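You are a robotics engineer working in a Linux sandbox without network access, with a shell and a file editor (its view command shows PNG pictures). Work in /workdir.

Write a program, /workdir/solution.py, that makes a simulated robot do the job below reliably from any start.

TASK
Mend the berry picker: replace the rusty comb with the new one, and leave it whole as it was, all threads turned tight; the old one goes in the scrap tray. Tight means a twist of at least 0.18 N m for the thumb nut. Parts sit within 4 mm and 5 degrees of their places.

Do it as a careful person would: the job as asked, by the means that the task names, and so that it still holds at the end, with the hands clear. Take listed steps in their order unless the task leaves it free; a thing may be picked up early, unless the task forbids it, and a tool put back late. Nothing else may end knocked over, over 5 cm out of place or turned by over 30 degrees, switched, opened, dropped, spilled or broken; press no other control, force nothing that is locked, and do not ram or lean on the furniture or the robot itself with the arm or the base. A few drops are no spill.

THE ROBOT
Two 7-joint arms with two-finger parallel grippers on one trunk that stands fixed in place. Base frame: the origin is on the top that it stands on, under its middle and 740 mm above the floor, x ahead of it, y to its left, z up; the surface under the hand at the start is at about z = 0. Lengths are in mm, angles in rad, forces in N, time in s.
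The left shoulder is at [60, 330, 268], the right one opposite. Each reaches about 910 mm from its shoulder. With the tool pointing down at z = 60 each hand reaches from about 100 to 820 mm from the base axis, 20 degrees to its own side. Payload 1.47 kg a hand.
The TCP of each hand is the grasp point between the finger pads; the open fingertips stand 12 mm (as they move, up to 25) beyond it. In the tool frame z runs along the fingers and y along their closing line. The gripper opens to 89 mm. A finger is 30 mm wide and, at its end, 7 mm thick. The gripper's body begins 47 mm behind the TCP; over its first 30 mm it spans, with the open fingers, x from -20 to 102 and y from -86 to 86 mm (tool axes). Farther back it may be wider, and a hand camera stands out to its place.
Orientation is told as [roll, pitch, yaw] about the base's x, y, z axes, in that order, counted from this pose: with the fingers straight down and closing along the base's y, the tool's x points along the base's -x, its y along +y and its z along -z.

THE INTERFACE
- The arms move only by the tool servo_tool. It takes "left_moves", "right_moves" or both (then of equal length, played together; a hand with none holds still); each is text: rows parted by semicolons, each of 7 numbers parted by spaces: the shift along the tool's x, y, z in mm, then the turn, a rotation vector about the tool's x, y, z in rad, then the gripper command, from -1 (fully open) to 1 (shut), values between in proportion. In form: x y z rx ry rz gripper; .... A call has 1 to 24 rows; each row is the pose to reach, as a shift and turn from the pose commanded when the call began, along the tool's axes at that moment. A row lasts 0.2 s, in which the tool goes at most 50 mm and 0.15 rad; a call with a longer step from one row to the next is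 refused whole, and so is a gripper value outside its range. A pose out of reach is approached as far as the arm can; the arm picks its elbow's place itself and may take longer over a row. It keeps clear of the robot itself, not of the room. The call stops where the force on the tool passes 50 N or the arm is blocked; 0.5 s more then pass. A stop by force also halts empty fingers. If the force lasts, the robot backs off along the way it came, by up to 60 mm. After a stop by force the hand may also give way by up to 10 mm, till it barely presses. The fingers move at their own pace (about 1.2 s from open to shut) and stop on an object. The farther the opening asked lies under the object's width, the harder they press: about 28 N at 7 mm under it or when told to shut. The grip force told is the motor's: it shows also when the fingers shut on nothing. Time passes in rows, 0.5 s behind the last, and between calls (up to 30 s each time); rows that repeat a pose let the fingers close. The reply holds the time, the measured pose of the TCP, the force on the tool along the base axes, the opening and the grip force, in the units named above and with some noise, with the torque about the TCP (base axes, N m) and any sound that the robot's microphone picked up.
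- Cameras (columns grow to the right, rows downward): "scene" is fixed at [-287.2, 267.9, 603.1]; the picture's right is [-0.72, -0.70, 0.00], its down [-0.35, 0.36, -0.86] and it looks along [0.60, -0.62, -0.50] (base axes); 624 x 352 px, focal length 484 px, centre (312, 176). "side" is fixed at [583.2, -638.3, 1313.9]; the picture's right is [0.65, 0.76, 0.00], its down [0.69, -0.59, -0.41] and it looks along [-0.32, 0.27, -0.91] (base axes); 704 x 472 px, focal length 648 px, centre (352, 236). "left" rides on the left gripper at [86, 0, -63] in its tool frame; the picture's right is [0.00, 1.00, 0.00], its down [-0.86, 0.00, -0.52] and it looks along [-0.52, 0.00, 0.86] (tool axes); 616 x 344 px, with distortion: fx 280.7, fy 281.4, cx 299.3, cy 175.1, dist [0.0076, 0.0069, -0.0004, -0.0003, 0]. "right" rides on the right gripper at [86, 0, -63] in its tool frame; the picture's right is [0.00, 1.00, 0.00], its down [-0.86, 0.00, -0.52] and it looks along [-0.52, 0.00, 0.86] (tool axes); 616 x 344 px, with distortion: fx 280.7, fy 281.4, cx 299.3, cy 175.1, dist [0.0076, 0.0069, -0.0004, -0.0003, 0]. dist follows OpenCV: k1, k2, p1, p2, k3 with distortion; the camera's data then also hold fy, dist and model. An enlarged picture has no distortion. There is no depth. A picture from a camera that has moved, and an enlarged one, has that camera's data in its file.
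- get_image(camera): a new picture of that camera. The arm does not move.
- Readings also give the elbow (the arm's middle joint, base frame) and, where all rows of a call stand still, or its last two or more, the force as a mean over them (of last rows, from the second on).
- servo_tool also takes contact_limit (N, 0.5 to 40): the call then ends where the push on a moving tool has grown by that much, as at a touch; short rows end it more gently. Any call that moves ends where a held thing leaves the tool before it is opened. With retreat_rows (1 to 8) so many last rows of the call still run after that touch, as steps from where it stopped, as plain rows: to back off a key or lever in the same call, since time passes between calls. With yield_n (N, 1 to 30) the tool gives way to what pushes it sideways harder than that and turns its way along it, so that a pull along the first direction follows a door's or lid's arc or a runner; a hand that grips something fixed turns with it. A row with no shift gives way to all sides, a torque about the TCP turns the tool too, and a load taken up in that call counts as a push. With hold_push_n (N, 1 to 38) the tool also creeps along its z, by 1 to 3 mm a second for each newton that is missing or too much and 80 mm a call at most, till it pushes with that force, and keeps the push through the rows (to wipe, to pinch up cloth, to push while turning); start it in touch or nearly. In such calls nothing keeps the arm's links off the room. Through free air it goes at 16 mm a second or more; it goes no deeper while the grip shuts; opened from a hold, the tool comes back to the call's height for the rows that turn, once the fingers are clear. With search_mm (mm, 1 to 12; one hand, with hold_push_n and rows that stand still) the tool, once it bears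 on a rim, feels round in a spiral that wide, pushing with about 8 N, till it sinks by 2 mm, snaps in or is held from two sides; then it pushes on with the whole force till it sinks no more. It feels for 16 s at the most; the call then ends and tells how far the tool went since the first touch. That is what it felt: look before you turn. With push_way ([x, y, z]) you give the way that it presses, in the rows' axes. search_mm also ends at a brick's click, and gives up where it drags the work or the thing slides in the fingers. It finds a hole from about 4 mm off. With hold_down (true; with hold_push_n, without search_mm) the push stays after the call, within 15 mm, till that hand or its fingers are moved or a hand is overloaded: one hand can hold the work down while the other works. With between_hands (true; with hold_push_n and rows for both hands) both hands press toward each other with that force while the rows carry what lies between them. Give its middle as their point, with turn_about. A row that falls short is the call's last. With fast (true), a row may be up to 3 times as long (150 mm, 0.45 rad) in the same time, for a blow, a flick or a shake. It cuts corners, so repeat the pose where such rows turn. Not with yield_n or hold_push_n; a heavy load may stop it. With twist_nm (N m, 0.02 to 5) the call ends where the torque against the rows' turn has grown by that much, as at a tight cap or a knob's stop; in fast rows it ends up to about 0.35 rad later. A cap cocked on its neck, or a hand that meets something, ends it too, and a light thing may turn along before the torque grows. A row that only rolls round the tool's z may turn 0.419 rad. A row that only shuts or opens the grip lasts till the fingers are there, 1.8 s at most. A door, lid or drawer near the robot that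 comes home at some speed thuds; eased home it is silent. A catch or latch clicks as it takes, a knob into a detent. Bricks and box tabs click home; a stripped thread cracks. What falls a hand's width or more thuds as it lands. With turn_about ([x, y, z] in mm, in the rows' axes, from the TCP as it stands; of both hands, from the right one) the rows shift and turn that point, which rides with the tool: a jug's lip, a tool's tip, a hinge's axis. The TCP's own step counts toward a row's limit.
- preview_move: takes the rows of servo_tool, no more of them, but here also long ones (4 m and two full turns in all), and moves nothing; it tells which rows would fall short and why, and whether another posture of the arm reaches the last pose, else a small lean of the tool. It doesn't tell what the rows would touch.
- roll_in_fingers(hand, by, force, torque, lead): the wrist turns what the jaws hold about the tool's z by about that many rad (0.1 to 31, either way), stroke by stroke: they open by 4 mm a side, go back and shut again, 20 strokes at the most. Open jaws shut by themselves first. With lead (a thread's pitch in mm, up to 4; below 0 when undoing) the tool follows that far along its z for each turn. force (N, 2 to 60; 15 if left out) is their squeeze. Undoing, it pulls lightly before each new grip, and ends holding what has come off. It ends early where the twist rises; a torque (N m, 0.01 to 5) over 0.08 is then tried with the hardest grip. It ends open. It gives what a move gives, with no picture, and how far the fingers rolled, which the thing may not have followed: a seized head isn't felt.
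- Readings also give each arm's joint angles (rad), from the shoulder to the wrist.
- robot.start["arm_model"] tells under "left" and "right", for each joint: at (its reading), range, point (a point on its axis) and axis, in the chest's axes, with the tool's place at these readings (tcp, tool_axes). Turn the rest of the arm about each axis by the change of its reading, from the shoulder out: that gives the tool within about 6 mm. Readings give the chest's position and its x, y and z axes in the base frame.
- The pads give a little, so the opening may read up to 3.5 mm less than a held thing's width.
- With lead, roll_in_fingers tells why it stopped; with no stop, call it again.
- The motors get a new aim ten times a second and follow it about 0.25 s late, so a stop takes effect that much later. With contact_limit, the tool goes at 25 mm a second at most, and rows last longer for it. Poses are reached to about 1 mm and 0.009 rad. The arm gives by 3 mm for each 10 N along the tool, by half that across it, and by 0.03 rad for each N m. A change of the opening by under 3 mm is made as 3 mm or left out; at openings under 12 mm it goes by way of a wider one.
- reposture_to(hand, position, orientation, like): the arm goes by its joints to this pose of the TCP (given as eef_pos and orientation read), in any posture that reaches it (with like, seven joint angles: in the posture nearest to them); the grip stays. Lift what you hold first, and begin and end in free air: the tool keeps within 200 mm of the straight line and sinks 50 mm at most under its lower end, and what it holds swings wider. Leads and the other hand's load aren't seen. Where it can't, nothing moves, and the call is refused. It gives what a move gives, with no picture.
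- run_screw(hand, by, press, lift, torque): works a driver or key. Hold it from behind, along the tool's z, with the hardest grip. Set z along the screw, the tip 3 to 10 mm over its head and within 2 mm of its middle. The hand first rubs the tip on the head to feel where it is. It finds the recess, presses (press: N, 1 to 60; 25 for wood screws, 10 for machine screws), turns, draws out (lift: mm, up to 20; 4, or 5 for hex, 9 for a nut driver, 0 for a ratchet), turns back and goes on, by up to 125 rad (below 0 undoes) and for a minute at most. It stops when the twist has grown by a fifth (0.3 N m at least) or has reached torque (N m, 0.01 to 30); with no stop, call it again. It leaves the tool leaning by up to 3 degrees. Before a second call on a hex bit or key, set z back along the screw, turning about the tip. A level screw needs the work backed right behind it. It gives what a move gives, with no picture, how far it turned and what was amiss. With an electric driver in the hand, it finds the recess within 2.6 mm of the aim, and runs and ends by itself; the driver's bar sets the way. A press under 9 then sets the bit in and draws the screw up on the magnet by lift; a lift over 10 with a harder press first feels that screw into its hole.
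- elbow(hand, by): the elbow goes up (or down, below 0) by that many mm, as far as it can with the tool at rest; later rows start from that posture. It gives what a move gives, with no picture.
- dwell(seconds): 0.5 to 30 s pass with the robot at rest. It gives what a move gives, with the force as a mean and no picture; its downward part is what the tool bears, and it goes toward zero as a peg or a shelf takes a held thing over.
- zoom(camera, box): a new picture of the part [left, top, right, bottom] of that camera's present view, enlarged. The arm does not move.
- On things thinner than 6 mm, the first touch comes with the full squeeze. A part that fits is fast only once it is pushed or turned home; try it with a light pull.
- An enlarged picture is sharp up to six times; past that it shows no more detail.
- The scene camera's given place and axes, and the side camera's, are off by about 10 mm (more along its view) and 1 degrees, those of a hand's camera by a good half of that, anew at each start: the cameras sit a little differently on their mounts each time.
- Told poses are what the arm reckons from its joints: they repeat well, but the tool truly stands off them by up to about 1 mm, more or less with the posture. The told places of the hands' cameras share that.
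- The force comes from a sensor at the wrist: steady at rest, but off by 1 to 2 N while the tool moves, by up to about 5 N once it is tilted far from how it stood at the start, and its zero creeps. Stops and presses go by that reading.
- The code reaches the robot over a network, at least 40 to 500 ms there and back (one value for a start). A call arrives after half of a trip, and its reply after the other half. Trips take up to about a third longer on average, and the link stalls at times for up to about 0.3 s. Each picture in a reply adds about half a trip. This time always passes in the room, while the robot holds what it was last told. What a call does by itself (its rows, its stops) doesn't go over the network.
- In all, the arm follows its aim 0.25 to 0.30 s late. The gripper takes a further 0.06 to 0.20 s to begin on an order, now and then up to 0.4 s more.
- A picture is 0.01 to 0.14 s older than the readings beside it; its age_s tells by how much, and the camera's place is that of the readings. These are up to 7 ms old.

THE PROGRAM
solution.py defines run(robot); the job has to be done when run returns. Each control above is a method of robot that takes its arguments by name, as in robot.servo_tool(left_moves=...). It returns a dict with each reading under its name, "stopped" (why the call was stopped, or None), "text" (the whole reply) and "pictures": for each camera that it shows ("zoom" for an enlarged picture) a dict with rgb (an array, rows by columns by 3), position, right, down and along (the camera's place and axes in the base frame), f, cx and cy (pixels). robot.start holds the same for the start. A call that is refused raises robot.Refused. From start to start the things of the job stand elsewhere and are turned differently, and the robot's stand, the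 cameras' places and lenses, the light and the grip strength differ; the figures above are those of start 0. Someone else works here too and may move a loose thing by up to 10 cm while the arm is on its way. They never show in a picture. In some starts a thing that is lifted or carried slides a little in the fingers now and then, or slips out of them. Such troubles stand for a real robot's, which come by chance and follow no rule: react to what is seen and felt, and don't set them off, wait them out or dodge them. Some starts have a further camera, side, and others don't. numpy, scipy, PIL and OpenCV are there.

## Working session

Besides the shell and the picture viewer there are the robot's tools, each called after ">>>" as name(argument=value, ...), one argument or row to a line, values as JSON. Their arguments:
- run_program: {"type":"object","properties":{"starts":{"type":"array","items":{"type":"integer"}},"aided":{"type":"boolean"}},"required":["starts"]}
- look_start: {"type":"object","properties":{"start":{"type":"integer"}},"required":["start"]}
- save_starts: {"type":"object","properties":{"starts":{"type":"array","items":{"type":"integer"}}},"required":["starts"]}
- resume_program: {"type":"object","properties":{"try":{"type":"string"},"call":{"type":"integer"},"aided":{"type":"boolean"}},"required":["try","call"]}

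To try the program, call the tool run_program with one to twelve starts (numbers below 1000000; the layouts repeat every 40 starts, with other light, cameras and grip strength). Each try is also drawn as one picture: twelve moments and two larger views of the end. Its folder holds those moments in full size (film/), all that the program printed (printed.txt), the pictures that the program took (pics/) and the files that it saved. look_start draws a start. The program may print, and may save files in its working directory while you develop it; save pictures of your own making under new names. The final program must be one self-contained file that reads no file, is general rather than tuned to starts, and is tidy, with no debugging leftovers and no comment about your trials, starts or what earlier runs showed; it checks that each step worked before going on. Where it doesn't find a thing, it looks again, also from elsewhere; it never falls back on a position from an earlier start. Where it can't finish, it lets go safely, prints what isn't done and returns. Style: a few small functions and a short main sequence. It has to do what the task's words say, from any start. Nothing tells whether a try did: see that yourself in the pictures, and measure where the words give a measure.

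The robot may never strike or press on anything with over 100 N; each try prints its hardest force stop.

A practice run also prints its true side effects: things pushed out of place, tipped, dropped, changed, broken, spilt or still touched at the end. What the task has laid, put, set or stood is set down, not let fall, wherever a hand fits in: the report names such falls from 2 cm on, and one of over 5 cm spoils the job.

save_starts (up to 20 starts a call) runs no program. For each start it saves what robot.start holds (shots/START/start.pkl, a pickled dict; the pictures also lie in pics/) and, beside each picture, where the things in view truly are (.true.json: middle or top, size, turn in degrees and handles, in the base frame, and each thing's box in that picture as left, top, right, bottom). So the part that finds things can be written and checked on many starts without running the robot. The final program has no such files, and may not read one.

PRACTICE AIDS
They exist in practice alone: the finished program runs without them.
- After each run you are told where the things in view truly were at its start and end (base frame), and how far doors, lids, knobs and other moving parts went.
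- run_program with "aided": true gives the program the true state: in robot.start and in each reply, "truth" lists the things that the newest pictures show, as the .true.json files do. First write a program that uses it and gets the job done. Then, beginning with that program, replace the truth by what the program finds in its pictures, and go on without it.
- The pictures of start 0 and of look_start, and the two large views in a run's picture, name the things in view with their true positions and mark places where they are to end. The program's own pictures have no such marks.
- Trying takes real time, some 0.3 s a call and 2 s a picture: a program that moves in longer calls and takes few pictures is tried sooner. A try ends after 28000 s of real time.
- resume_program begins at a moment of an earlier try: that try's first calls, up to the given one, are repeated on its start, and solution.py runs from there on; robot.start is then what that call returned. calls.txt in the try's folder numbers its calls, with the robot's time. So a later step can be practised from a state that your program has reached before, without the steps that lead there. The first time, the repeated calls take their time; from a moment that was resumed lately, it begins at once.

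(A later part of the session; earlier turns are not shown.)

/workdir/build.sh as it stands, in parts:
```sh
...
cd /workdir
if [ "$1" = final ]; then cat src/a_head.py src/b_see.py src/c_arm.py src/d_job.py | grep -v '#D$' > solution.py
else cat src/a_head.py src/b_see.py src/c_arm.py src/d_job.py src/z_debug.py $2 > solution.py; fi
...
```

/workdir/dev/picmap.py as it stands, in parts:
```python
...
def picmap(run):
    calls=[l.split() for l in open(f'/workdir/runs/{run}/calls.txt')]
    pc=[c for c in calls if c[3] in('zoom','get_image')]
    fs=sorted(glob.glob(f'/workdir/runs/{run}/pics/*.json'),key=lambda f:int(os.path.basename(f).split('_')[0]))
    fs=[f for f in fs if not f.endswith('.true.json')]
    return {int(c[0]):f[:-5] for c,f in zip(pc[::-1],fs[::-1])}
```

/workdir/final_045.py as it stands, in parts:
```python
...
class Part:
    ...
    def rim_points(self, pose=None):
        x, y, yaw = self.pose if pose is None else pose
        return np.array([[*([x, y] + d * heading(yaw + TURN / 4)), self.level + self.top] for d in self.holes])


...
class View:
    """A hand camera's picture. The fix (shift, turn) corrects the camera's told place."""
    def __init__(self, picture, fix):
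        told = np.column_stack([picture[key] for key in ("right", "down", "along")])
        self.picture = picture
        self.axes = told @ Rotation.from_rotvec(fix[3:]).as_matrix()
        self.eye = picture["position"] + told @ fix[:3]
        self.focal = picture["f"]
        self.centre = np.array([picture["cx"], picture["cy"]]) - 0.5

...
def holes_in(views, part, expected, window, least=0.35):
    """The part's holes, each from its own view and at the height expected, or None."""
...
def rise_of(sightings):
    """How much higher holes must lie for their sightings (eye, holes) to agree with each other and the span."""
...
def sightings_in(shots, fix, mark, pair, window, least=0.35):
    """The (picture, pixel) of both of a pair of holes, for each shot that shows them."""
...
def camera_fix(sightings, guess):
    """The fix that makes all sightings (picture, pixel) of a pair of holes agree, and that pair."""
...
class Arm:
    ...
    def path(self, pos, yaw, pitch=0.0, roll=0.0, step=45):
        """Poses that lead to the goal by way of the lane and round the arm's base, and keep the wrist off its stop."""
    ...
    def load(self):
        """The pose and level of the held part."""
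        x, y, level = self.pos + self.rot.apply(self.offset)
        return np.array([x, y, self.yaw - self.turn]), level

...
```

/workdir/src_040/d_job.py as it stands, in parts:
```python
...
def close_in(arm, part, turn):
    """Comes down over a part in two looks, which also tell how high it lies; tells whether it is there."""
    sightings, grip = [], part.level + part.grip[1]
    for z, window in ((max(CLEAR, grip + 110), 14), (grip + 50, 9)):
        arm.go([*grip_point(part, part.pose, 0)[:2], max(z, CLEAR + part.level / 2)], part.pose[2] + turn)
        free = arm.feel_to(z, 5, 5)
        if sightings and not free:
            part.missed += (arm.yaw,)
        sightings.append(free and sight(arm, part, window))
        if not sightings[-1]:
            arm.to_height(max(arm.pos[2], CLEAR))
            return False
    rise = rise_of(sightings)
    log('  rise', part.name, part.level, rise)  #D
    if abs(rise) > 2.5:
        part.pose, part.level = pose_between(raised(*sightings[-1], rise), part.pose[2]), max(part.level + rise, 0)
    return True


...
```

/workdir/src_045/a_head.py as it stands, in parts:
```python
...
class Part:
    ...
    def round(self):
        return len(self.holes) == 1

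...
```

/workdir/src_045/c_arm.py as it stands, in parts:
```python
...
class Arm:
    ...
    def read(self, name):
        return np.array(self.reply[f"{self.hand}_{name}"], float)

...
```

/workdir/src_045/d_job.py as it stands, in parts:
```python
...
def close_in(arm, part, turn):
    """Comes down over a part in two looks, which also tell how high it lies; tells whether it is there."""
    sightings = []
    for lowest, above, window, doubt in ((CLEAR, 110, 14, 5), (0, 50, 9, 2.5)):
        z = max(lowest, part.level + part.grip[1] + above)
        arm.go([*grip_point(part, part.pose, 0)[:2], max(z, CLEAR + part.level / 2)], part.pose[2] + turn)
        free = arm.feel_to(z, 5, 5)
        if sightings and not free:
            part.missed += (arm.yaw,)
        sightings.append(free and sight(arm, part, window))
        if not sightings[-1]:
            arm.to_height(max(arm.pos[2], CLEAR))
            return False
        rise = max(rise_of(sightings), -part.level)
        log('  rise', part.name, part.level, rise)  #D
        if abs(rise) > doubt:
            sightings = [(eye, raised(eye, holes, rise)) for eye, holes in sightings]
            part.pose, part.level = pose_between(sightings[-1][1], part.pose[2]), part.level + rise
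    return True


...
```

View /workdir/dev/m.png

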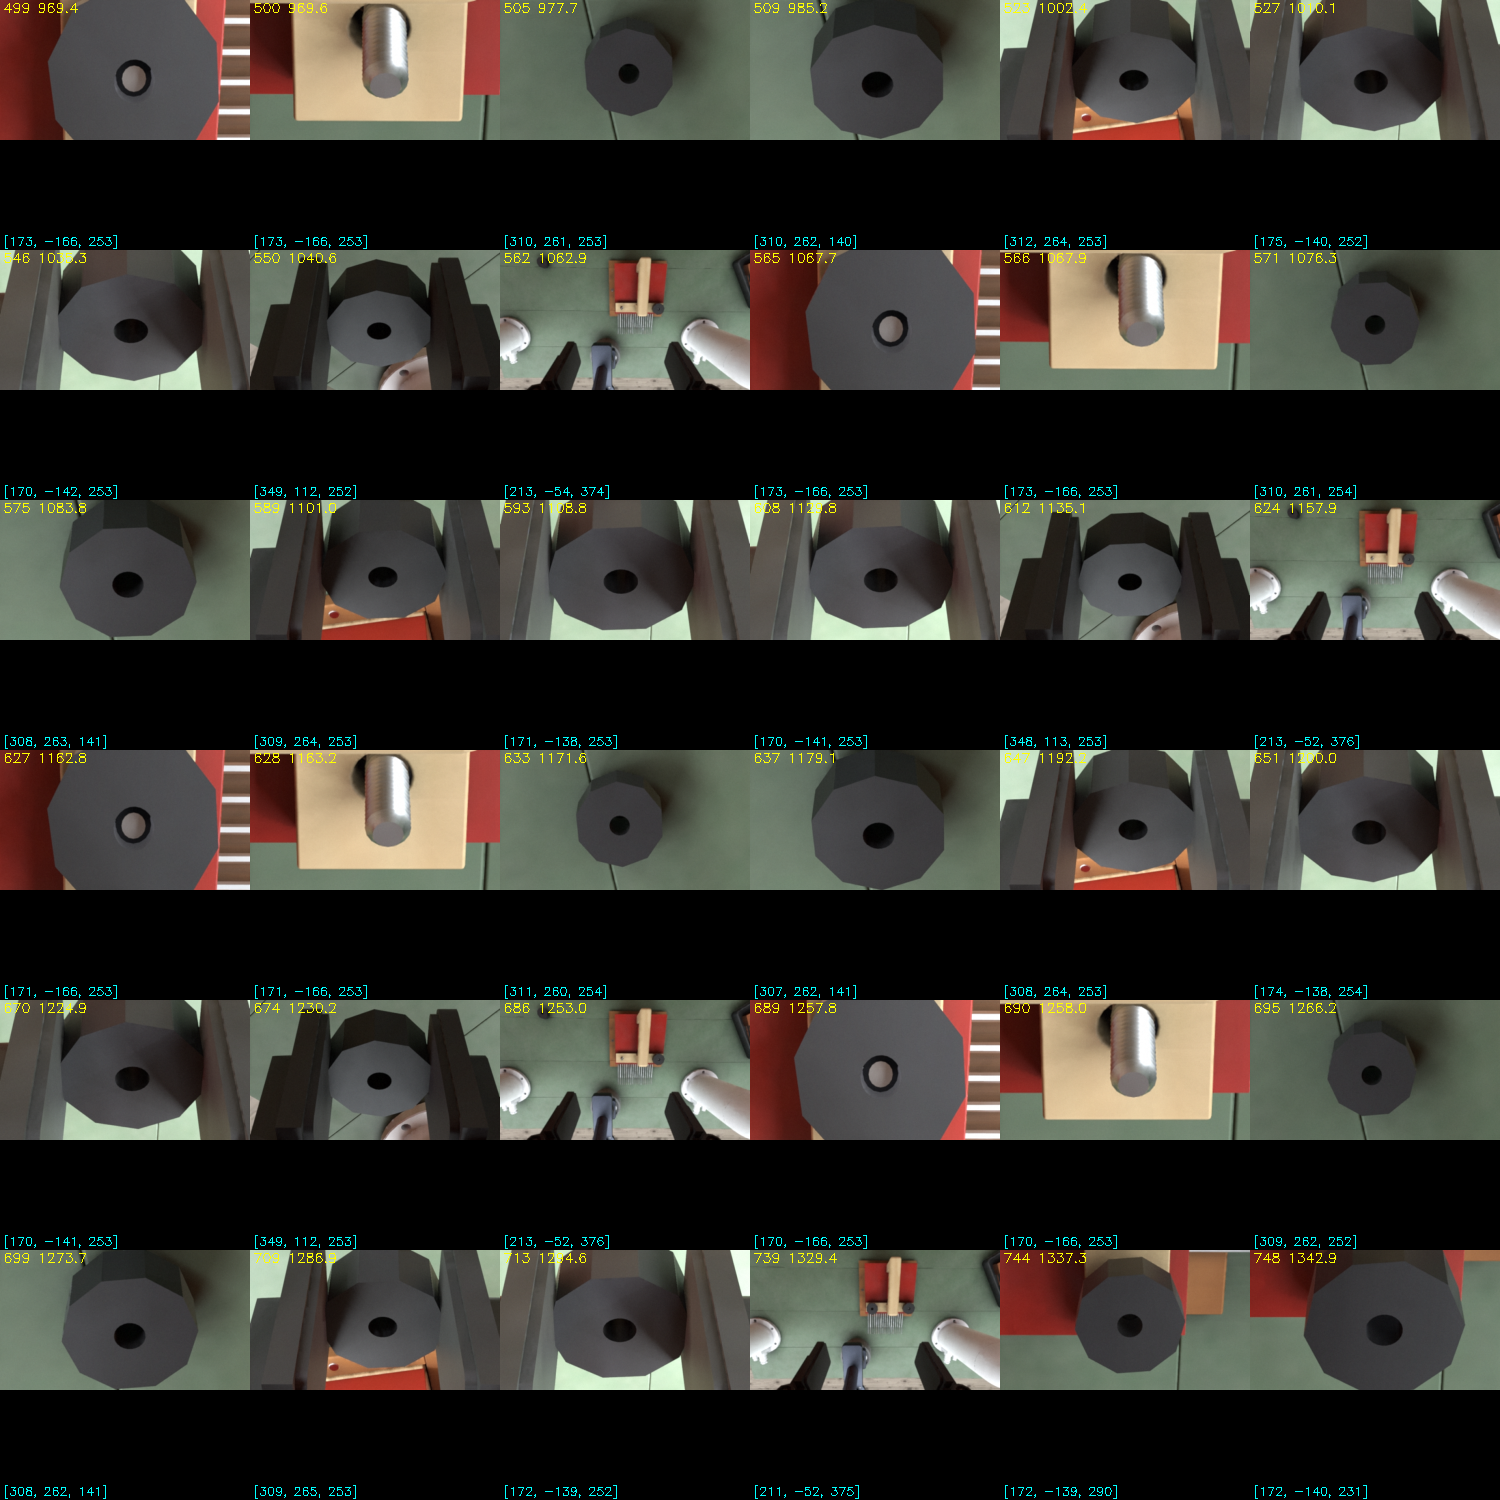

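```bash
cd /workdir; cat dev/picmap.py; cat > dev/rise230.py <<'E'
import sys,json,cv2,numpy as np
sys.path[:0]=['/workdir','/workdir/dev']
import final_045 as S
from picmap import picmap
from dataclasses import replace
np.set_printoptions(precision=2,suppress=True)
def pic(m,c):
    j=json.load(open(m[c]+'.json')); j=j.get('camera',j) if 'position' not in j else j
    d={k:(np.array(v) if isinstance(v,list) else v) for k,v in j.items()}; d['rgb']=cv2.imread(m[c]+'.png')[...,::-1]; return d
def calib(m):
    zs=[c for c in sorted(m) if 'zoom' in m[c]][:12]; shots=[[pic(m,a),pic(m,b)] for a,b in zip(zs[::2],zs[1::2])]
    mark=replace(S.PICKER,pose=np.array([170.,-100,0])); pair=mark.rim_points()
    fix=max((np.array([0,0,d,0,0,0.]) for d in (0,10,-10,20,-20,30,-30)),key=lambda f:len(S.sightings_in(shots,f,mark,pair,26,least=.45)))
    for w in (26,3):
        s=S.sightings_in(shots,fix,mark,pair,w); fix,pair=S.camera_fix(s,np.c_[pair[:,:2],[101]*2])
    print('fix',len(s),fix[:3],fix[3:]*1000,pair.ravel()); return fix
def centre(v,z):
    d=v.axes@np.array([(v.picture['rgb'].shape[1]/2-v.centre[0])/v.focal,(v.picture['rgb'].shape[0]/2-v.centre[1])/v.focal,1]); return v.eye+d*(z-v.eye[2])/d[2]
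for run,pairs in (('045_start230',((505,509),(571,575),(633,637),(695,699))),('045_start227',((494,498),))):
    m=picmap(run); fix=calib(m)
    for a,b in pairs:
        ss=[]
        for c in (a,b):
            v=S.View(pic(m,c),fix); h=S.holes_in([v],S.NUT,centre(v,17)[None],10,.45); ss.append((v.eye,h)); print('  ',c,h, 'rise',S.rise_of(ss))
E
python3 dev/rise230.py
```

```text
import glob,os,json
def picmap(run):
    calls=[l.split() for l in open(f'/workdir/runs/{run}/calls.txt')]
    pc=[c for c in calls if c[3] in('zoom','get_image')]
    fs=sorted(glob.glob(f'/workdir/runs/{run}/pics/*.json'),key=lambda f:int(os.path.basename(f).split('_')[0]))
    fs=[f for f in fs if not f.endswith('.true.json')]
    return {int(c[0]):f[:-5] for c,f in zip(pc[::-1],fs[::-1])}
fix 6 [-2.06  3.91 -7.23] [-2.77  5.66 -5.15] [ 171.5  -146.48  101.05  171.32  -54.41  100.95]
   505 [[291.59 178.34  17.  ]] rise 0.0
   509 [[291.53 177.2   17.  ]] rise 3.5
   571 [[290.03 178.35  17.  ]] rise 0.0
   575 [[290.08 177.29  17.  ]] rise 3.25
   633 [[288.82 178.45  17.  ]] rise 0.0
   637 [[288.69 177.56  17.  ]] rise 3.0
   695 [[289.07 178.54  17.  ]] rise 0.0
   699 [[289.11 176.79  17.  ]] rise 5.5
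fix 6 [-3.02  4.78  7.3 ] [-7.77 -3.05 -2.15] [ 170.84 -146.87  101.04  170.83  -54.87  100.98]
   494 [[310.72 167.    17.  ]] rise 0.0
   498 [[310.51 167.28  17.  ]] rise -0.75
```

```bash
cd /workdir; python3 - <<'E'
import glob,re,numpy as np,collections
R=[];O=[]
for f in sorted(glob.glob('runs/03[3-9]*/log.txt')+glob.glob('runs/04*/log.txt')):
    L=open(f).read().split('\n'); r=[float(l.split()[-1]) for l in L if ' rise thumb nut 0.0 ' in l and float(l.split()[-1])!=0]
    s=sum(' search ' in l for l in L)
    if r: print(f[5:17],r,'searches',s,[round(float(l.split()[-1]),1) for l in L if re.search(r'^\s*\d+\s+[\d.]+\s+over ',l)])
E
```

```text
033_start100 [0.25, -0.25] searches 1 []
033_start102 [-0.25, 0.25] searches 0 []
033_start103 [0.25, 0.25] searches 3 []
033_start105 [1.25, 1.0, -1.25] searches 0 []
033_start108 [0.25, 0.25] searches 0 []
033_start109 [0.5, 1.5] searches 2 []
033_start111 [1.0, -0.5] searches 0 []
033_start112 [0.25, -0.25] searches 1 []
033_start116 [-0.25, 0.25] searches 1 []
033_start117 [0.75, 0.25] searches 0 []
033_start118 [-0.75, -0.25] searches 2 []
034_start110 [1.5, 0.5, 0.75] searches 3 []
034_start119 [2.75, 1.5, 1.25, 1.25, 2.75, 1.75, -0.25] searches 2 []
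034_start86/ [1.0, 1.75] searches 0 []
034_start87/ [5.0] searches 0 []
034_start88/ [0.5, 0.25, 0.75] searches 1 []
034_start92/ [0.5, -0.5, 0.5] searches 1 []
034_start99/ [-0.75] searches 2 []
037_start204 [-3.0, -3.5, -1.5] searches 1 [-5.7, -5.2]
038_start100 [1.5, -1.75, 0.75, -2.0] searches 0 [-5.5, -0.1]
039_start80/ [1.5] searches 0 []
039_start82/ [-0.75] searches 0 []
042_start123 [0.25, 0.75] searches 1 [-0.2, 0.4, -0.3, -0.5, -0.0]
042_start137 [0.25, 1.5] searches 1 [-0.4, 0.1, 0.1, -0.2]
042_start154 [2.0, 0.5] searches 0 [inf, -0.2, -0.1, -0.2, 0.2, -0.0]
042_start177 [0.5, 0.75] searches 1 [-0.8, 0.2, 0.4, -0.5, -0.3]
044_start137 [0.75, 1.5] searches 0 [-0.0]
```

```bash
cd /workdir; awk '$1>=511 && $1<=540 {printf "%s:%s:%s ", $1,$2,substr($4,1,5)}' runs/045_start227/calls.txt; echo; echo; awk '$1>=378 && $1<=396 {printf "%s:%s:%s ", $1,$2,substr($4,1,5)}' runs/045_start231/calls.txt; echo; echo; awk '$1>=84 && $1<=96 || $1>=338 && $1<=351 {printf "%s:%s:%s ", $1,$2,substr($4,1,5)}' runs/045_start232/calls.txt; echo; echo; awk '$1>=380 && $1<=417 {printf "%s:%s:%s ", $1,$2,substr($4,1,5)}' runs/045_start235/calls.txt; echo; grep -h -A3 ' search ' runs/042*/log.txt runs/037*/log.txt | grep -v TRUE | sed -E 's/ T\[[^]]*\]//; s/, / /g' | cut -c1-330 | head -24
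```

```text
511:992.1:dwell 512:992.2:zoom 513:993.4:servo 514:994.2:servo 515:995.3:dwell 516:996.2:servo 517:997.3:dwell 518:998.2:servo 519:999.3:dwell 520:1001.7:servo 521:1002.8:dwell 522:1009.8:servo 523:1010.9:dwell 524:1012.0:dwell 525:1013.0:servo 526:1014.2:servo 527:1015.3:dwell 528:1016.4:servo 529:1017.5:dwell 530:1019.0:servo 531:1020.1:dwell 532:1021.3:servo 533:1022.6:servo 534:1023.6:servo 535:1024.7:servo 536:1025.5:servo 537:1028.5:servo 538:1029.6:dwell 539:1029.8:get_i 540:1032.1:servo 

378:762.8:zoom 379:763.2:zoom 380:764.7:servo 381:765.7:servo 382:766.7:servo 383:767.9:dwell 384:768.9:servo 385:770.1:dwell 386:773.3:servo 387:775.1:servo 388:776.7:servo 389:778.0:dwell 390:779.8:servo 391:780.9:servo 392:781.9:servo 393:786.6:servo 394:787.9:dwell 395:788.1:get_i 396:790.9:previ 

84:217.2:dwell 85:218.4:dwell 86:218.6:zoom 87:224.2:servo 88:226.7:servo 89:227.9:dwell 90:229.7:servo 91:231.6:servo 92:232.5:servo 93:236.0:servo 94:237.2:dwell 95:237.4:get_i 96:238.0:previ 338:711.7:dwell 339:712.9:dwell 340:713.1:zoom 341:713.3:zoom 342:714.4:servo 343:715.1:servo 344:716.2:dwell 345:718.0:servo 346:719.3:servo 347:720.2:servo 348:723.2:servo 349:724.4:dwell 350:724.6:get_i 351:726.9:previ 

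380:744.1:servo 381:745.4:servo 382:746.6:dwell 383:747.8:dwell 384:748.0:zoom 385:748.2:zoom 386:749.7:servo 387:750.6:servo 388:751.8:dwell 389:754.3:servo 390:755.6:servo 391:757.6:servo 392:758.8:dwell 393:760.5:servo 394:761.8:servo 395:763.0:dwell 396:764.3:dwell 397:764.5:zoom 398:764.8:zoom 399:770.4:servo 400:771.7:servo 401:772.9:dwell 402:774.1:dwell 403:774.3:zoom 404:774.6:zoom 405:780.2:servo 406:781.7:servo 407:784.1:servo 408:785.3:dwell 409:786.6:servo 410:788.1:servo 411:789.2:servo 412:790.5:servo 413:791.4:servo 414:796.5:servo 415:797.6:dwell 416:797.8:get_i 417:799.9:previ 
 682 1236.2   search [311.0 203.2 118.0] [0.002 0.002 -1.569] F[-0.1 -0.4 1.4] w28.1 g27.9 
 684 1238.9   stop right [311.0 203.2 118.0] [0.002 0.002 -1.569] F[-0.1 -0.4 1.7] w28.1 g28.2 stopped in row 5 (right hand): the force on the tool changed by as much as was asked; the commanded pose now lies on the row's line as far along as the tool got
 685 1240.0   feel 112.0 False [311.0 203.2 118.0] [0.002 0.002 -1.569] F[-0.4 -0.4 1.3] w28.1 g27.5 
 685 1240.0   over -0.005664758620241628
--
 455  842.2   search [171.0 -147.2 117.7] [0.0 -0.002 1.585] F[0.2 0.2 0.5] w28.7 g27.4 
 457  845.1   stop left [171.0 -147.3 117.7] [0.0 -0.002 1.585] F[0.0 0.5 1.0] w28.7 g28.4 stopped in row 5 (left hand): the force on the tool changed by as much as was asked; the commanded pose now lies on the row's line as far along as the tool got
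 458  846.2   feel 111.9 False [171.0 -147.3 117.7] [0.0 -0.002 1.585] F[0.0 0.4 0.7] w28.7 g27.9 
 458  846.2   over -0.201953397012133
--
 505  950.5   search [171.1 -142.5 117.5] [0.0 0.014 1.567] F[-0.4 -0.2 0.3] w27.2 g27.9 
 507  953.3   stop left [171.1 -142.5 117.5] [0.0 0.014 1.567] F[-0.4 0.4 0.3] w27.2 g28.1 stopped in row 4 (left hand): the force on the tool changed by as much as was asked; the commanded pose now lies on the row's line as far along as the tool got
 508  954.5   feel 112.0 False [171.1 -142.5 117.5] [0.0 0.014 1.567] F[-0.4 0.5 0.1] w27.2 g27.2 
 508  954.5   over -0.4925539897609639
--
 644 1281.3   search [169.5 -52.0 117.1] [0.0 0.005 1.574] F[0.5 0.7 1.9] w28.0 g28.3 
 646 1284.3   stop left [169.5 -52.1 117.1] [0.0 0.004 1.573] F[0.6 1.2 2.3] w28.0 g27.9 stopped in row 5 (left hand): the force on the tool changed by as much as was asked; the commanded pose now lies on the row's line as far along as the tool got
 647 1285.5   feel 112.1 False [169.5 -52.1 117.1] [0.0 0.004 1.573] F[0.6 1.1 2.1] w28.0 g28.1 
 647 1285.5   over -1.005573312829199
--
 195  772.7   search [312.4 206.8 112.7] [-0.009 0.002 -1.569] F[-3.1 1.3 6.8] w26.7 g28.2 
```

```bash
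cd /workdir; python3 - <<'E'
p='src/d_job.py'; s=open(p).read()
old='''        rise = max(rise_of(sightings), -part.level)
'''
assert old in s
s=s.replace(old,'''        rise = rise_of(sightings)
        if part.level + rise < 7 * part.round:  # a single hole tells the height only roughly
            rise = -part.level
''')
open(p,'w').write(s)
E
./build.sh final; diff final_045.py solution.py; sed -n '/^def close_in/,/^def calibrate/p' solution.py
```

```text
1187 solution.py
536c536,538
<         rise = max(rise_of(sightings), -part.level)
---
>         rise = rise_of(sightings)
>         if part.level + rise < 7 * part.round:  # a single hole tells the height only roughly
>             rise = -part.level
def close_in(arm, part, turn):
    """Comes down over a part in two looks, which also tell how high it lies; tells whether it is there."""
    sightings = []
    for lowest, above, window, doubt in ((CLEAR, 110, 14, 5), (0, 50, 9, 2.5)):
        z = max(lowest, part.level + part.grip[1] + above)
        arm.go([*grip_point(part, part.pose, 0)[:2], max(z, CLEAR + part.level / 2)], part.pose[2] + turn)
        free = arm.feel_to(z, 5, 5)
        if sightings and not free:
            part.missed += (arm.yaw,)
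        sightings.append(free and sight(arm, part, window))
        if not sightings[-1]:
            arm.to_height(max(arm.pos[2], CLEAR))
            return False
        rise = rise_of(sightings)
        if part.level + rise < 7 * part.round:  # a single hole tells the height only roughly
            rise = -part.level
        if abs(rise) > doubt:
            sightings = [(eye, raised(eye, holes, rise)) for eye, holes in sightings]
            part.pose, part.level = pose_between(sightings[-1][1], part.pose[2]), part.level + rise
    return True


def calibrate(arm, mark):
```

>>> run_program(
  starts=[230,236,237,238,239,240,241,242,243,244,257,260],
)

```text
start 230: the program ran to its end; ended at 1233 s after 602 calls; force stops 0; side effects: none; picture: runs/046_start230/film.png
truly, at the start (base frame, mm): new comb middle [351.0, -266.0, 7.0], turned -5.0 degrees; picker hood middle [215.0, -100.0, 51.0], turned -90.0 degrees; picker handle middle [217.0, -100.0, 106.0], turned -90.0 degrees; thumb nut middle [170.0, -54.0, 92.0], turned -90.0 degrees; thumb nut middle [170.0, -146.0, 92.0], turned -90.0 degrees; rusty comb middle [128.0, -100.0, 19.0], turned -90.0 degrees; scrap tray top [269.0, -493.0, 4.0], turned -56.0 degrees; scrap tray middle [269.0, -493.0, 11.0], turned -56.0 degrees; picker leaflet middle [550.0, -257.0, 133.0], turned -90.0 degrees; picker sole middle [215.0, -100.0, 49.0], turned -90.0 degrees; berry punnet middle [570.0, -700.0, 35.0], turned -90.0 degrees; berry punnet middle [570.0, 200.0, 35.0], turned -90.0 degrees
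truly, at the end (base frame, mm): new comb middle [128.0, -99.0, 19.0], turned -90.0 degrees; picker hood middle [215.0, -100.0, 51.0], turned -90.0 degrees; picker handle middle [217.0, -100.0, 106.0], turned -90.0 degrees; thumb nut middle [170.0, -54.0, 92.0], turned -175.0 degrees; thumb nut middle [170.0, -146.0, 92.0], turned -150.0 degrees; rusty comb middle [265.0, -494.0, 11.0], turned -60.0 degrees; scrap tray top [269.0, -493.0, 4.0], turned -56.0 degrees; picker sole middle [215.0, -100.0, 49.0], turned -90.0 degrees
The picker is mended.

start 236: the program ran to its end; ended at 1503 s after 796 calls; force stops 0; side effects: none; picture: runs/046_start236/film.png
truly, at the start (base frame, mm): new comb middle [257.0, -291.0, 7.0], turned -45.0 degrees; picker hood middle [215.0, -100.0, 51.0], turned -90.0 degrees; picker handle middle [217.0, -100.0, 106.0], turned -90.0 degrees; thumb nut middle [170.0, -54.0, 92.0], turned -90.0 degrees; thumb nut middle [170.0, -146.0, 92.0], turned -90.0 degrees; rusty comb middle [128.0, -100.0, 19.0], turned -90.0 degrees; scrap tray top [221.0, -535.0, 4.0], turned -83.0 degrees; picker leaflet middle [476.0, -300.0, 133.0], turned -91.0 degrees; scrap tray middle [221.0, -535.0, 11.0], turned -83.0 degrees; berry punnet middle [570.0, -700.0, 35.0], turned -90.0 degrees; picker sole middle [215.0, -100.0, 49.0], turned -90.0 degrees
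truly, at the end (base frame, mm): new comb middle [128.0, -102.0, 19.0], turned -88.0 degrees; picker hood middle [214.0, -99.0, 51.0], turned -89.0 degrees; picker handle middle [217.0, -100.0, 106.0], turned -89.0 degrees; thumb nut middle [169.0, -54.0, 92.0], turned 57.0 degrees; thumb nut middle [170.0, -146.0, 92.0], turned -155.0 degrees; rusty comb middle [220.0, -534.0, 11.0], turned -83.0 degrees; scrap tray top [221.0, -535.0, 4.0], turned -83.0 degrees; picker sole middle [215.0, -100.0, 49.0], turned -89.0 degrees; picker leaflet middle [476.0, -300.0, 133.0], turned -91.0 degrees
The picker is mended.

start 237: the program ran to its end; ended at 1247 s after 645 calls; force stops 0; side effects: none; picture: runs/046_start237/film.png
truly, at the start (base frame, mm): new comb middle [245.0, -262.0, 7.0], turned -18.0 degrees; picker hood middle [215.0, -100.0, 51.0], turned -90.0 degrees; picker handle middle [217.0, -100.0, 106.0], turned -90.0 degrees; thumb nut middle [170.0, -54.0, 92.0], turned -90.0 degrees; thumb nut middle [170.0, -146.0, 92.0], turned -90.0 degrees; rusty comb middle [128.0, -100.0, 19.0], turned -90.0 degrees; scrap tray top [254.0, -515.0, 4.0], turned -89.0 degrees; scrap tray middle [254.0, -515.0, 11.0], turned -89.0 degrees; picker leaflet middle [475.0, -257.0, 133.0], turned -85.0 degrees; picker sole middle [215.0, -100.0, 49.0], turned -90.0 degrees
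truly, at the end (base frame, mm): new comb middle [128.0, -100.0, 19.0], turned -90.0 degrees; picker hood middle [216.0, -100.0, 51.0], turned -90.0 degrees; picker handle middle [219.0, -100.0, 106.0], turned -90.0 degrees; thumb nut middle [170.0, -54.0, 92.0], turned -155.0 degrees; thumb nut middle [171.0, -146.0, 92.0], turned -137.0 degrees; rusty comb middle [254.0, -518.0, 11.0], turned -90.0 degrees; scrap tray top [254.0, -515.0, 4.0], turned -89.0 degrees; picker sole middle [216.0, -99.0, 49.0], turned -90.0 degrees; picker leaflet middle [475.0, -257.0, 133.0], turned -85.0 degrees
The picker is mended.

start 238: the program ran to its end; ended at 1230 s after 578 calls; force stops 0; side effects: none; picture: runs/046_start238/film.png
truly, at the start (base frame, mm): new comb middle [223.0, -266.0, 7.0], turned 178.0 degrees; picker hood middle [215.0, -100.0, 51.0], turned -90.0 degrees; picker handle middle [217.0, -100.0, 106.0], turned -90.0 degrees; thumb nut middle [170.0, -54.0, 92.0], turned -90.0 degrees; thumb nut middle [170.0, -146.0, 92.0], turned -90.0 degrees; rusty comb middle [128.0, -100.0, 19.0], turned -90.0 degrees; scrap tray top [260.0, -490.0, 4.0], turned -63.0 degrees; picker leaflet middle [494.0, -326.0, 133.0], turned -88.0 degrees; scrap tray middle [260.0, -490.0, 11.0], turned -63.0 degrees; picker sole middle [215.0, -100.0, 49.0], turned -90.0 degrees
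truly, at the end (base frame, mm): new comb middle [128.0, -102.0, 19.0], turned -89.0 degrees; picker hood middle [215.0, -100.0, 51.0], turned -89.0 degrees; picker handle middle [217.0, -99.0, 106.0], turned -89.0 degrees; thumb nut middle [169.0, -55.0, 92.0], turned -74.0 degrees; thumb nut middle [171.0, -147.0, 92.0], turned -144.0 degrees; rusty comb middle [257.0, -491.0, 11.0], turned -60.0 degrees; scrap tray top [260.0, -490.0, 4.0], turned -63.0 degrees; picker sole middle [215.0, -100.0, 49.0], turned -89.0 degrees
The picker is mended.

start 239: the program ran to its end; ended at 1433 s after 716 calls; force stops 0; side effects: none; picture: runs/046_start239/film.png
truly, at the start (base frame, mm): new comb middle [228.0, -286.0, 7.0], turned -70.0 degrees; picker hood middle [215.0, -100.0, 51.0], turned -90.0 degrees; picker handle middle [217.0, -100.0, 106.0], turned -90.0 degrees; thumb nut middle [170.0, -54.0, 92.0], turned -90.0 degrees; thumb nut middle [170.0, -146.0, 92.0], turned -90.0 degrees; rusty comb middle [128.0, -100.0, 19.0], turned -90.0 degrees; scrap tray top [246.0, -505.0, 4.0], turned -82.0 degrees; picker leaflet middle [491.0, -311.0, 133.0], turned -96.0 degrees; picker sole middle [215.0, -100.0, 49.0], turned -90.0 degrees; scrap tray middle [246.0, -505.0, 11.0], turned -82.0 degrees; berry punnet middle [570.0, 200.0, 35.0], turned -90.0 degrees
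truly, at the end (base frame, mm): new comb middle [129.0, -101.0, 19.0], turned -89.0 degrees; picker hood middle [214.0, -100.0, 51.0], turned -89.0 degrees; picker handle middle [218.0, -100.0, 106.0], turned -89.0 degrees; thumb nut middle [169.0, -55.0, 92.0], turned 119.0 degrees; thumb nut middle [171.0, -147.0, 92.0], turned -165.0 degrees; rusty comb middle [244.0, -504.0, 11.0], turned -82.0 degrees; scrap tray top [246.0, -505.0, 4.0], turned -82.0 degrees; picker sole middle [215.0, -100.0, 49.0], turned -89.0 degrees
The picker is mended.

start 240: the program ran to its end; ended at 1232 s after 591 calls; force stops 0; side effects: none; picture: runs/046_start240/film.png
truly, at the start (base frame, mm): new comb middle [307.0, -287.0, 7.0], turned -89.0 degrees; picker hood middle [215.0, -100.0, 51.0], turned -90.0 degrees; picker handle middle [217.0, -100.0, 106.0], turned -90.0 degrees; thumb nut middle [170.0, -54.0, 92.0], turned -90.0 degrees; thumb nut middle [170.0, -146.0, 92.0], turned -90.0 degrees; rusty comb middle [128.0, -100.0, 19.0], turned -90.0 degrees; scrap tray top [222.0, -539.0, 4.0], turned -76.0 degrees; picker leaflet middle [541.0, -199.0, 133.0], turned -86.0 degrees; picker sole middle [215.0, -100.0, 49.0], turned -90.0 degrees; scrap tray middle [222.0, -539.0, 11.0], turned -76.0 degrees; berry punnet middle [570.0, 200.0, 35.0], turned -90.0 degrees
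truly, at the end (base frame, mm): new comb middle [129.0, -102.0, 19.0], turned -89.0 degrees; picker hood middle [214.0, -101.0, 51.0], turned -89.0 degrees; picker handle middle [216.0, -100.0, 106.0], turned -89.0 degrees; thumb nut middle [169.0, -55.0, 92.0], turned -155.0 degrees; thumb nut middle [171.0, -147.0, 92.0], turned -167.0 degrees; rusty comb middle [221.0, -539.0, 11.0], turned -75.0 degrees; scrap tray top [222.0, -539.0, 4.0], turned -76.0 degrees; picker sole middle [215.0, -100.0, 49.0], turned -89.0 degrees; picker leaflet middle [541.0, -199.0, 133.0], turned -86.0 degrees
The picker is mended.

start 241: the program ran to its end; ended at 1379 s after 641 calls; force stops 0; side effects: none; picture: runs/046_start241/film.png
truly, at the start (base frame, mm): new comb middle [181.0, 65.0, 7.0], turned -9.0 degrees; picker hood middle [265.0, 250.0, 51.0], turned -90.0 degrees; picker handle middle [267.0, 250.0, 106.0], turned -90.0 degrees; thumb nut middle [220.0, 296.0, 92.0], turned -90.0 degrees; thumb nut middle [220.0, 204.0, 92.0], turned -90.0 degrees; rusty comb middle [178.0, 250.0, 19.0], turned -90.0 degrees; scrap tray top [188.0, -144.0, 4.0], turned -87.0 degrees; picker leaflet middle [576.0, 172.0, 133.0], turned -92.0 degrees; berry punnet middle [620.0, 550.0, 35.0], turned -90.0 degrees; picker sole middle [265.0, 250.0, 49.0], turned -90.0 degrees; scrap tray middle [188.0, -144.0, 11.0], turned -87.0 degrees
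truly, at the end (base frame, mm): new comb middle [177.0, 250.0, 19.0], turned -89.0 degrees; picker hood middle [263.0, 250.0, 51.0], turned -90.0 degrees; picker handle middle [266.0, 250.0, 106.0], turned -90.0 degrees; thumb nut middle [219.0, 297.0, 92.0], turned 165.0 degrees; thumb nut middle [219.0, 205.0, 92.0], turned -171.0 degrees; rusty comb middle [194.0, -145.0, 11.0], turned 90.0 degrees; scrap tray top [188.0, -144.0, 4.0], turned -87.0 degrees; picker sole middle [264.0, 251.0, 49.0], turned -90.0 degrees; picker leaflet middle [576.0, 172.0, 133.0], turned -92.0 degrees
The picker is mended.

start 242: the program ran to its end; ended at 1330 s after 693 calls; force stops 0; side effects: none; picture: runs/046_start242/film.png
truly, at the start (base frame, mm): new comb middle [314.0, -296.0, 7.0], turned 117.0 degrees; picker hood middle [215.0, -100.0, 51.0], turned -90.0 degrees; picker handle middle [217.0, -100.0, 106.0], turned -90.0 degrees; thumb nut middle [170.0, -54.0, 92.0], turned -90.0 degrees; thumb nut middle [170.0, -146.0, 92.0], turned -90.0 degrees; rusty comb middle [128.0, -100.0, 19.0], turned -90.0 degrees; scrap tray top [263.0, -524.0, 4.0], turned -71.0 degrees; scrap tray middle [263.0, -524.0, 11.0], turned -71.0 degrees; picker sole middle [215.0, -100.0, 49.0], turned -90.0 degrees; picker leaflet middle [548.0, -174.0, 133.0], turned -93.0 degrees; berry punnet middle [570.0, -700.0, 35.0], turned -90.0 degrees
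truly, at the end (base frame, mm): new comb middle [129.0, -100.0, 19.0], turned -89.0 degrees; picker hood middle [215.0, -100.0, 51.0], turned -90.0 degrees; picker handle middle [218.0, -100.0, 106.0], turned -89.0 degrees; thumb nut middle [170.0, -54.0, 92.0], turned 121.0 degrees; thumb nut middle [171.0, -146.0, 92.0], turned 74.0 degrees; rusty comb middle [260.0, -524.0, 11.0], turned -67.0 degrees; scrap tray top [263.0, -524.0, 4.0], turned -71.0 degrees; picker sole middle [216.0, -99.0, 49.0], turned -90.0 degrees; picker leaflet middle [548.0, -174.0, 133.0], turned -93.0 degrees
The picker is mended.

start 243: the program ran to its end; ended at 1378 s after 686 calls; force stops 0; side effects: none; picture: runs/046_start243/film.png
truly, at the start (base frame, mm): new comb middle [214.0, 70.0, 7.0], turned 89.0 degrees; picker hood middle [265.0, 250.0, 51.0], turned -90.0 degrees; picker handle middle [267.0, 250.0, 106.0], turned -90.0 degrees; thumb nut middle [220.0, 296.0, 92.0], turned -90.0 degrees; thumb nut middle [220.0, 204.0, 92.0], turned -90.0 degrees; rusty comb middle [178.0, 250.0, 19.0], turned -90.0 degrees; scrap tray top [179.0, -188.0, 4.0], turned -96.0 degrees; picker leaflet middle [537.0, 115.0, 133.0], turned -102.0 degrees; picker sole middle [265.0, 250.0, 49.0], turned -90.0 degrees; berry punnet middle [620.0, 550.0, 35.0], turned -90.0 degrees; scrap tray middle [179.0, -188.0, 11.0], turned -96.0 degrees
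truly, at the end (base frame, mm): new comb middle [177.0, 249.0, 19.0], turned -89.0 degrees; picker hood middle [265.0, 251.0, 51.0], turned -90.0 degrees; picker handle middle [266.0, 251.0, 106.0], turned -90.0 degrees; thumb nut middle [219.0, 297.0, 92.0], turned -157.0 degrees; thumb nut middle [219.0, 205.0, 92.0], turned 87.0 degrees; rusty comb middle [179.0, -182.0, 11.0], turned 172.0 degrees; scrap tray top [179.0, -188.0, 4.0], turned -96.0 degrees; picker sole middle [264.0, 251.0, 49.0], turned -90.0 degrees; picker leaflet middle [537.0, 115.0, 133.0], turned -102.0 degrees
The picker is mended.

start 244: the program ran to its end; ended at 1444 s after 675 calls; force stops 0; side effects: none; picture: runs/046_start244/film.png
truly, at the start (base frame, mm): new comb middle [228.0, 88.0, 7.0], turned -99.0 degrees; picker hood middle [265.0, 250.0, 51.0], turned -90.0 degrees; picker handle middle [267.0, 250.0, 106.0], turned -90.0 degrees; thumb nut middle [220.0, 296.0, 92.0], turned -90.0 degrees; thumb nut middle [220.0, 204.0, 92.0], turned -90.0 degrees; rusty comb middle [178.0, 250.0, 19.0], turned -90.0 degrees; scrap tray top [188.0, -129.0, 4.0], turned -75.0 degrees; picker leaflet middle [512.0, 125.0, 133.0], turned -90.0 degrees; berry punnet middle [620.0, 550.0, 35.0], turned -90.0 degrees; picker sole middle [265.0, 250.0, 49.0], turned -90.0 degrees; scrap tray middle [188.0, -129.0, 11.0], turned -75.0 degrees
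truly, at the end (base frame, mm): new comb middle [177.0, 250.0, 19.0], turned -89.0 degrees; picker hood middle [264.0, 251.0, 51.0], turned -90.0 degrees; picker handle middle [266.0, 251.0, 106.0], turned -90.0 degrees; thumb nut middle [219.0, 297.0, 92.0], turned -170.0 degrees; thumb nut middle [219.0, 205.0, 92.0], turned 158.0 degrees; rusty comb middle [193.0, -123.0, 11.0], turned 105.0 degrees; scrap tray top [188.0, -129.0, 4.0], turned -75.0 degrees; picker sole middle [264.0, 251.0, 49.0], turned -90.0 degrees; picker leaflet middle [512.0, 125.0, 133.0], turned -90.0 degrees
The picker is mended.

start 257: the program ran to its end; ended at 1299 s after 564 calls; force stops 0; side effects: none; picture: runs/046_start257/film.png
truly, at the start (base frame, mm): new comb middle [195.0, -277.0, 7.0], turned -20.0 degrees; picker hood middle [215.0, -100.0, 51.0], turned -90.0 degrees; picker handle middle [217.0, -100.0, 106.0], turned -90.0 degrees; thumb nut middle [170.0, -54.0, 92.0], turned -90.0 degrees; thumb nut middle [170.0, -146.0, 92.0], turned -90.0 degrees; rusty comb middle [128.0, -100.0, 19.0], turned -90.0 degrees; scrap tray top [152.0, -534.0, 4.0], turned -59.0 degrees; picker leaflet middle [512.0, -239.0, 133.0], turned -93.0 degrees; berry punnet middle [570.0, 200.0, 35.0], turned -90.0 degrees; berry punnet middle [570.0, -700.0, 35.0], turned -90.0 degrees; scrap tray middle [152.0, -534.0, 11.0], turned -59.0 degrees; picker sole middle [215.0, -100.0, 49.0], turned -90.0 degrees
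truly, at the end (base frame, mm): new comb middle [129.0, -102.0, 19.0], turned -89.0 degrees; picker hood middle [215.0, -100.0, 51.0], turned -89.0 degrees; picker handle middle [217.0, -100.0, 106.0], turned -89.0 degrees; thumb nut middle [170.0, -54.0, 92.0], turned -157.0 degrees; thumb nut middle [171.0, -146.0, 92.0], turned -170.0 degrees; rusty comb middle [148.0, -529.0, 11.0], turned -150.0 degrees; scrap tray top [152.0, -534.0, 4.0], turned -59.0 degrees; picker sole middle [215.0, -100.0, 49.0], turned -89.0 degrees; picker leaflet middle [512.0, -239.0, 133.0], turned -93.0 degrees
The picker is mended.

start 260: the program ran to its end; ended at 1318 s after 703 calls; force stops 0; side effects: none; picture: runs/046_start260/film.png
truly, at the start (base frame, mm): new comb middle [182.0, 90.0, 7.0], turned -160.0 degrees; picker hood middle [265.0, 250.0, 51.0], turned -90.0 degrees; picker handle middle [267.0, 250.0, 106.0], turned -90.0 degrees; thumb nut middle [220.0, 296.0, 92.0], turned -90.0 degrees; thumb nut middle [220.0, 204.0, 92.0], turned -90.0 degrees; rusty comb middle [178.0, 250.0, 19.0], turned -90.0 degrees; scrap tray top [275.0, -145.0, 4.0], turned -117.0 degrees; picker leaflet middle [588.0, 101.0, 133.0], turned -94.0 degrees; scrap tray middle [275.0, -145.0, 11.0], turned -117.0 degrees
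truly, at the end (base frame, mm): new comb middle [177.0, 250.0, 19.0], turned -90.0 degrees; picker hood middle [264.0, 250.0, 51.0], turned -91.0 degrees; picker handle middle [266.0, 250.0, 106.0], turned -91.0 degrees; thumb nut middle [220.0, 297.0, 92.0], turned 103.0 degrees; thumb nut middle [219.0, 205.0, 92.0], turned -28.0 degrees; rusty comb middle [279.0, -147.0, 11.0], turned 68.0 degrees; scrap tray top [275.0, -145.0, 4.0], turned -117.0 degrees; picker sole middle [264.0, 251.0, 49.0], turned -90.0 degrees; picker leaflet middle [588.0, 101.0, 133.0], turned -94.0 degrees
The picker is mended.
```

```bash
cd /workdir; cp solution.py final_046.py; cp -r src src_046; cmp solution.py runs/046_start260/solution.py && echo same; grep -H BREAK runs/*/log.txt | cut -c1-170 | tail -8; for s in 230 236 237 238 239 240 241 242 243 244 257 260; do echo $s roll $(grep -c roll_in runs/046_start$s/calls.txt) "at" $(grep get_image runs/046_start$s/calls.txt | awk '{printf "%s ", $1}'); done
```

```text
same
runs/033_start112/log.txt: 606 1439.6   BREAK [-0.37, -0.31, -0.23, -0.19, -0.26, -0.19, -0.26, -0.2, -0.17, -0.19, -0.14, -0.19, -0.11, -0.16]
runs/033_start112/log.txt: 644 1498.7   BREAK [-0.32, -0.25, -0.36, -0.34, -0.2, -0.14, -0.16, -0.29, -0.21, -0.16, -0.17, -0.16, -0.13, -0.18]
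runs/033_start116/log.txt: 607 1228.5   BREAK [-0.24, -0.2, -0.17, -0.19, -0.17, -0.16, -0.17, -0.15, -0.15, -0.16, -0.13, -0.11, -0.07, -0.08]
runs/033_start116/log.txt: 645 1276.7   BREAK [-0.35, -0.41, -0.21, -0.23, -0.19, -0.17, -0.26, -0.17, -0.17, -0.18, -0.12, -0.16, -0.11, -0.09]
runs/033_start117/log.txt: 609 1208.4   BREAK [-0.26, -0.23, -0.17, -0.19, -0.19, -0.21, -0.17, -0.16, -0.15, -0.12, -0.17, -0.17, -0.12, -0.07]
runs/033_start117/log.txt: 643 1251.4   BREAK [-0.14, -0.09, -0.08, -0.04, -0.02, -0.18, -0.29, -0.38, -0.27, -0.38, -0.28, -0.42, -0.38, -0.37]
runs/033_start118/log.txt: 658 1273.8   BREAK [-0.23, -0.22, -0.22, -0.25, -0.21, -0.22, -0.12, -0.16, -0.17, -0.14, -0.14, -0.1, -0.09, -0.09]
runs/033_start118/log.txt: 694 1318.0   BREAK [-0.3, -0.21, -0.2, -0.22, -0.18, -0.17, -0.16, -0.21, -0.1, -0.12, -0.12, -0.11, -0.07, -0.03]
230 roll 5 at 9 37 41 45 237 274
236 roll 7 at 9 37 41 45 237 274 345 405 437 469 473 477 481 485 489 493 497 501 505 509 513 706
237 roll 4 at 9 37 41 45 239 272 394
238 roll 6 at 9 37 41 45 229 266
239 roll 5 at 9 37 41 45 137 147 151 174 194 214 239 264 386 421
240 roll 6 at 9 37 41 45 235 272
241 roll 4 at 9 37 41 45 260 297
242 roll 5 at 9 37 41 45 191 262 295 330 515 530 534
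243 roll 4 at 9 37 41 45 290 324
244 roll 5 at 9 37 41 45 266 303
257 roll 5 at 9 37 41 45 229 262
260 roll 5 at 9 37 41 45 263 298
```

```bash
cd /workdir; diff <(sed -n '/^def tighten/,/^# ---/p' runs/033_start118/solution.py | grep -v '#D$') <(sed -n '/^def tighten/,/^# ---/p' solution.py) && echo tighten unchanged; cat > dev/ev2.py <<'E'
import sys,cv2,numpy as np
sys.path.insert(0,'/workdir/dev')
from picmap import picmap
ev=[(236,345),(236,405),(236,437),(236,469),(236,513),(236,706),(237,394),(239,137),(239,147),(239,174),(239,214),(239,239),(239,264),(242,191),(242,330),(242,515),(242,530),(242,534)]
T=[]
for s,c in ev:
    m=picmap(f'046_start{s}'); im=cv2.resize(cv2.imread(m[c]+'.png'),(375,210),interpolation=cv2.INTER_AREA); cv2.putText(im,f'{s} c{c}',(3,14),0,.5,(0,255,255),1); T.append(im)
while len(T)%4: T.append(0*T[0])
cv2.imwrite('/workdir/dev/m.png',np.vstack([np.hstack(T[i:i+4]) for i in range(0,len(T),4)]))
E
python3 dev/ev2.py; p(){ echo "-- $1"; awk -v a=$2 -v b=$3 '$1>=a && $1<=b {printf "%s:%s:%s ", $1,$2,substr($4,1,5)}' runs/046_start$1/calls.txt; echo; }; p 236 330 346; p 236 390 406; p 236 690 707; p 237 378 395; p 239 122 138; p 242 176 192; p 242 314 331; p 242 500 516
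```

```text
tighten unchanged
-- 236
330:645.1:previ 331:646.3:servo 332:648.0:servo 333:649.0:dwell 334:649.1:zoom 335:649.3:zoom 336:650.2:servo 337:653.0:servo 338:654.1:dwell 339:654.2:zoom 340:654.3:zoom 341:655.4:servo 342:656.2:servo 343:661.0:servo 344:662.1:dwell 345:662.2:get_i 346:664.3:previ 
-- 236
390:715.3:servo 391:716.4:dwell 392:716.5:zoom 393:716.6:zoom 394:717.5:servo 395:717.6:previ 396:718.6:servo 397:721.9:servo 398:723.0:dwell 399:723.0:zoom 400:723.1:zoom 401:724.0:servo 402:725.1:servo 403:730.3:servo 404:731.4:dwell 405:731.5:get_i 406:733.5:previ 
-- 236
690:1225.8:servo 691:1226.6:servo 692:1227.7:dwell 693:1230.7:servo 694:1232.4:servo 695:1234.2:servo 696:1235.3:dwell 697:1236.3:dwell 698:1236.4:zoom 699:1238.9:servo 700:1240.0:dwell 701:1241.6:servo 702:1242.5:servo 703:1243.3:servo 704:1244.9:servo 705:1246.0:dwell 706:1246.1:get_i 707:1249.5:servo 
-- 237
378:703.5:servo 379:704.6:dwell 380:705.7:dwell 381:705.8:zoom 382:705.9:zoom 383:711.4:servo 384:712.9:servo 385:714.5:servo 386:715.6:dwell 387:717.1:servo 388:718.4:servo 389:719.4:servo 390:720.5:servo 391:721.3:servo 392:726.3:servo 393:727.4:dwell 394:727.5:get_i 395:729.6:previ 
-- 239
122:366.9:dwell 123:367.8:servo 124:369.0:dwell 125:370.7:servo 126:371.8:servo 127:373.0:dwell 128:374.2:dwell 129:374.4:zoom 130:376.3:servo 131:377.5:dwell 132:379.2:servo 133:380.4:servo 134:381.3:servo 135:385.1:servo 136:386.3:dwell 137:386.4:get_i 138:387.1:previ 
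-- 242
176:424.6:zoom 177:425.7:servo 178:426.5:servo 179:427.6:servo 180:428.6:dwell 181:431.7:servo 182:433.1:servo 183:435.2:servo 184:435.6:servo 185:436.6:dwell 186:438.3:servo 187:439.7:servo 188:440.5:servo 189:445.8:servo 190:446.8:dwell 191:446.9:get_i 192:449.0:previ 
-- 242
314:643.3:dwell 315:643.3:zoom 316:643.5:zoom 317:644.8:servo 318:645.6:servo 319:646.7:servo 320:647.8:dwell 321:650.8:servo 322:652.5:servo 323:654.1:servo 324:655.1:dwell 325:657.0:servo 326:658.3:servo 327:659.1:servo 328:662.1:servo 329:663.1:dwell 330:663.2:get_i 331:665.6:previ 
-- 242
500:864.1:servo 501:865.2:dwell 502:868.3:servo 503:869.9:servo 504:871.7:servo 505:872.8:dwell 506:873.9:dwell 507:874.0:zoom 508:875.4:servo 509:876.6:dwell 510:878.2:servo 511:879.1:servo 512:879.9:servo 513:882.5:servo 514:883.6:dwell 515:883.7:get_i 516:887.2:servo 
```

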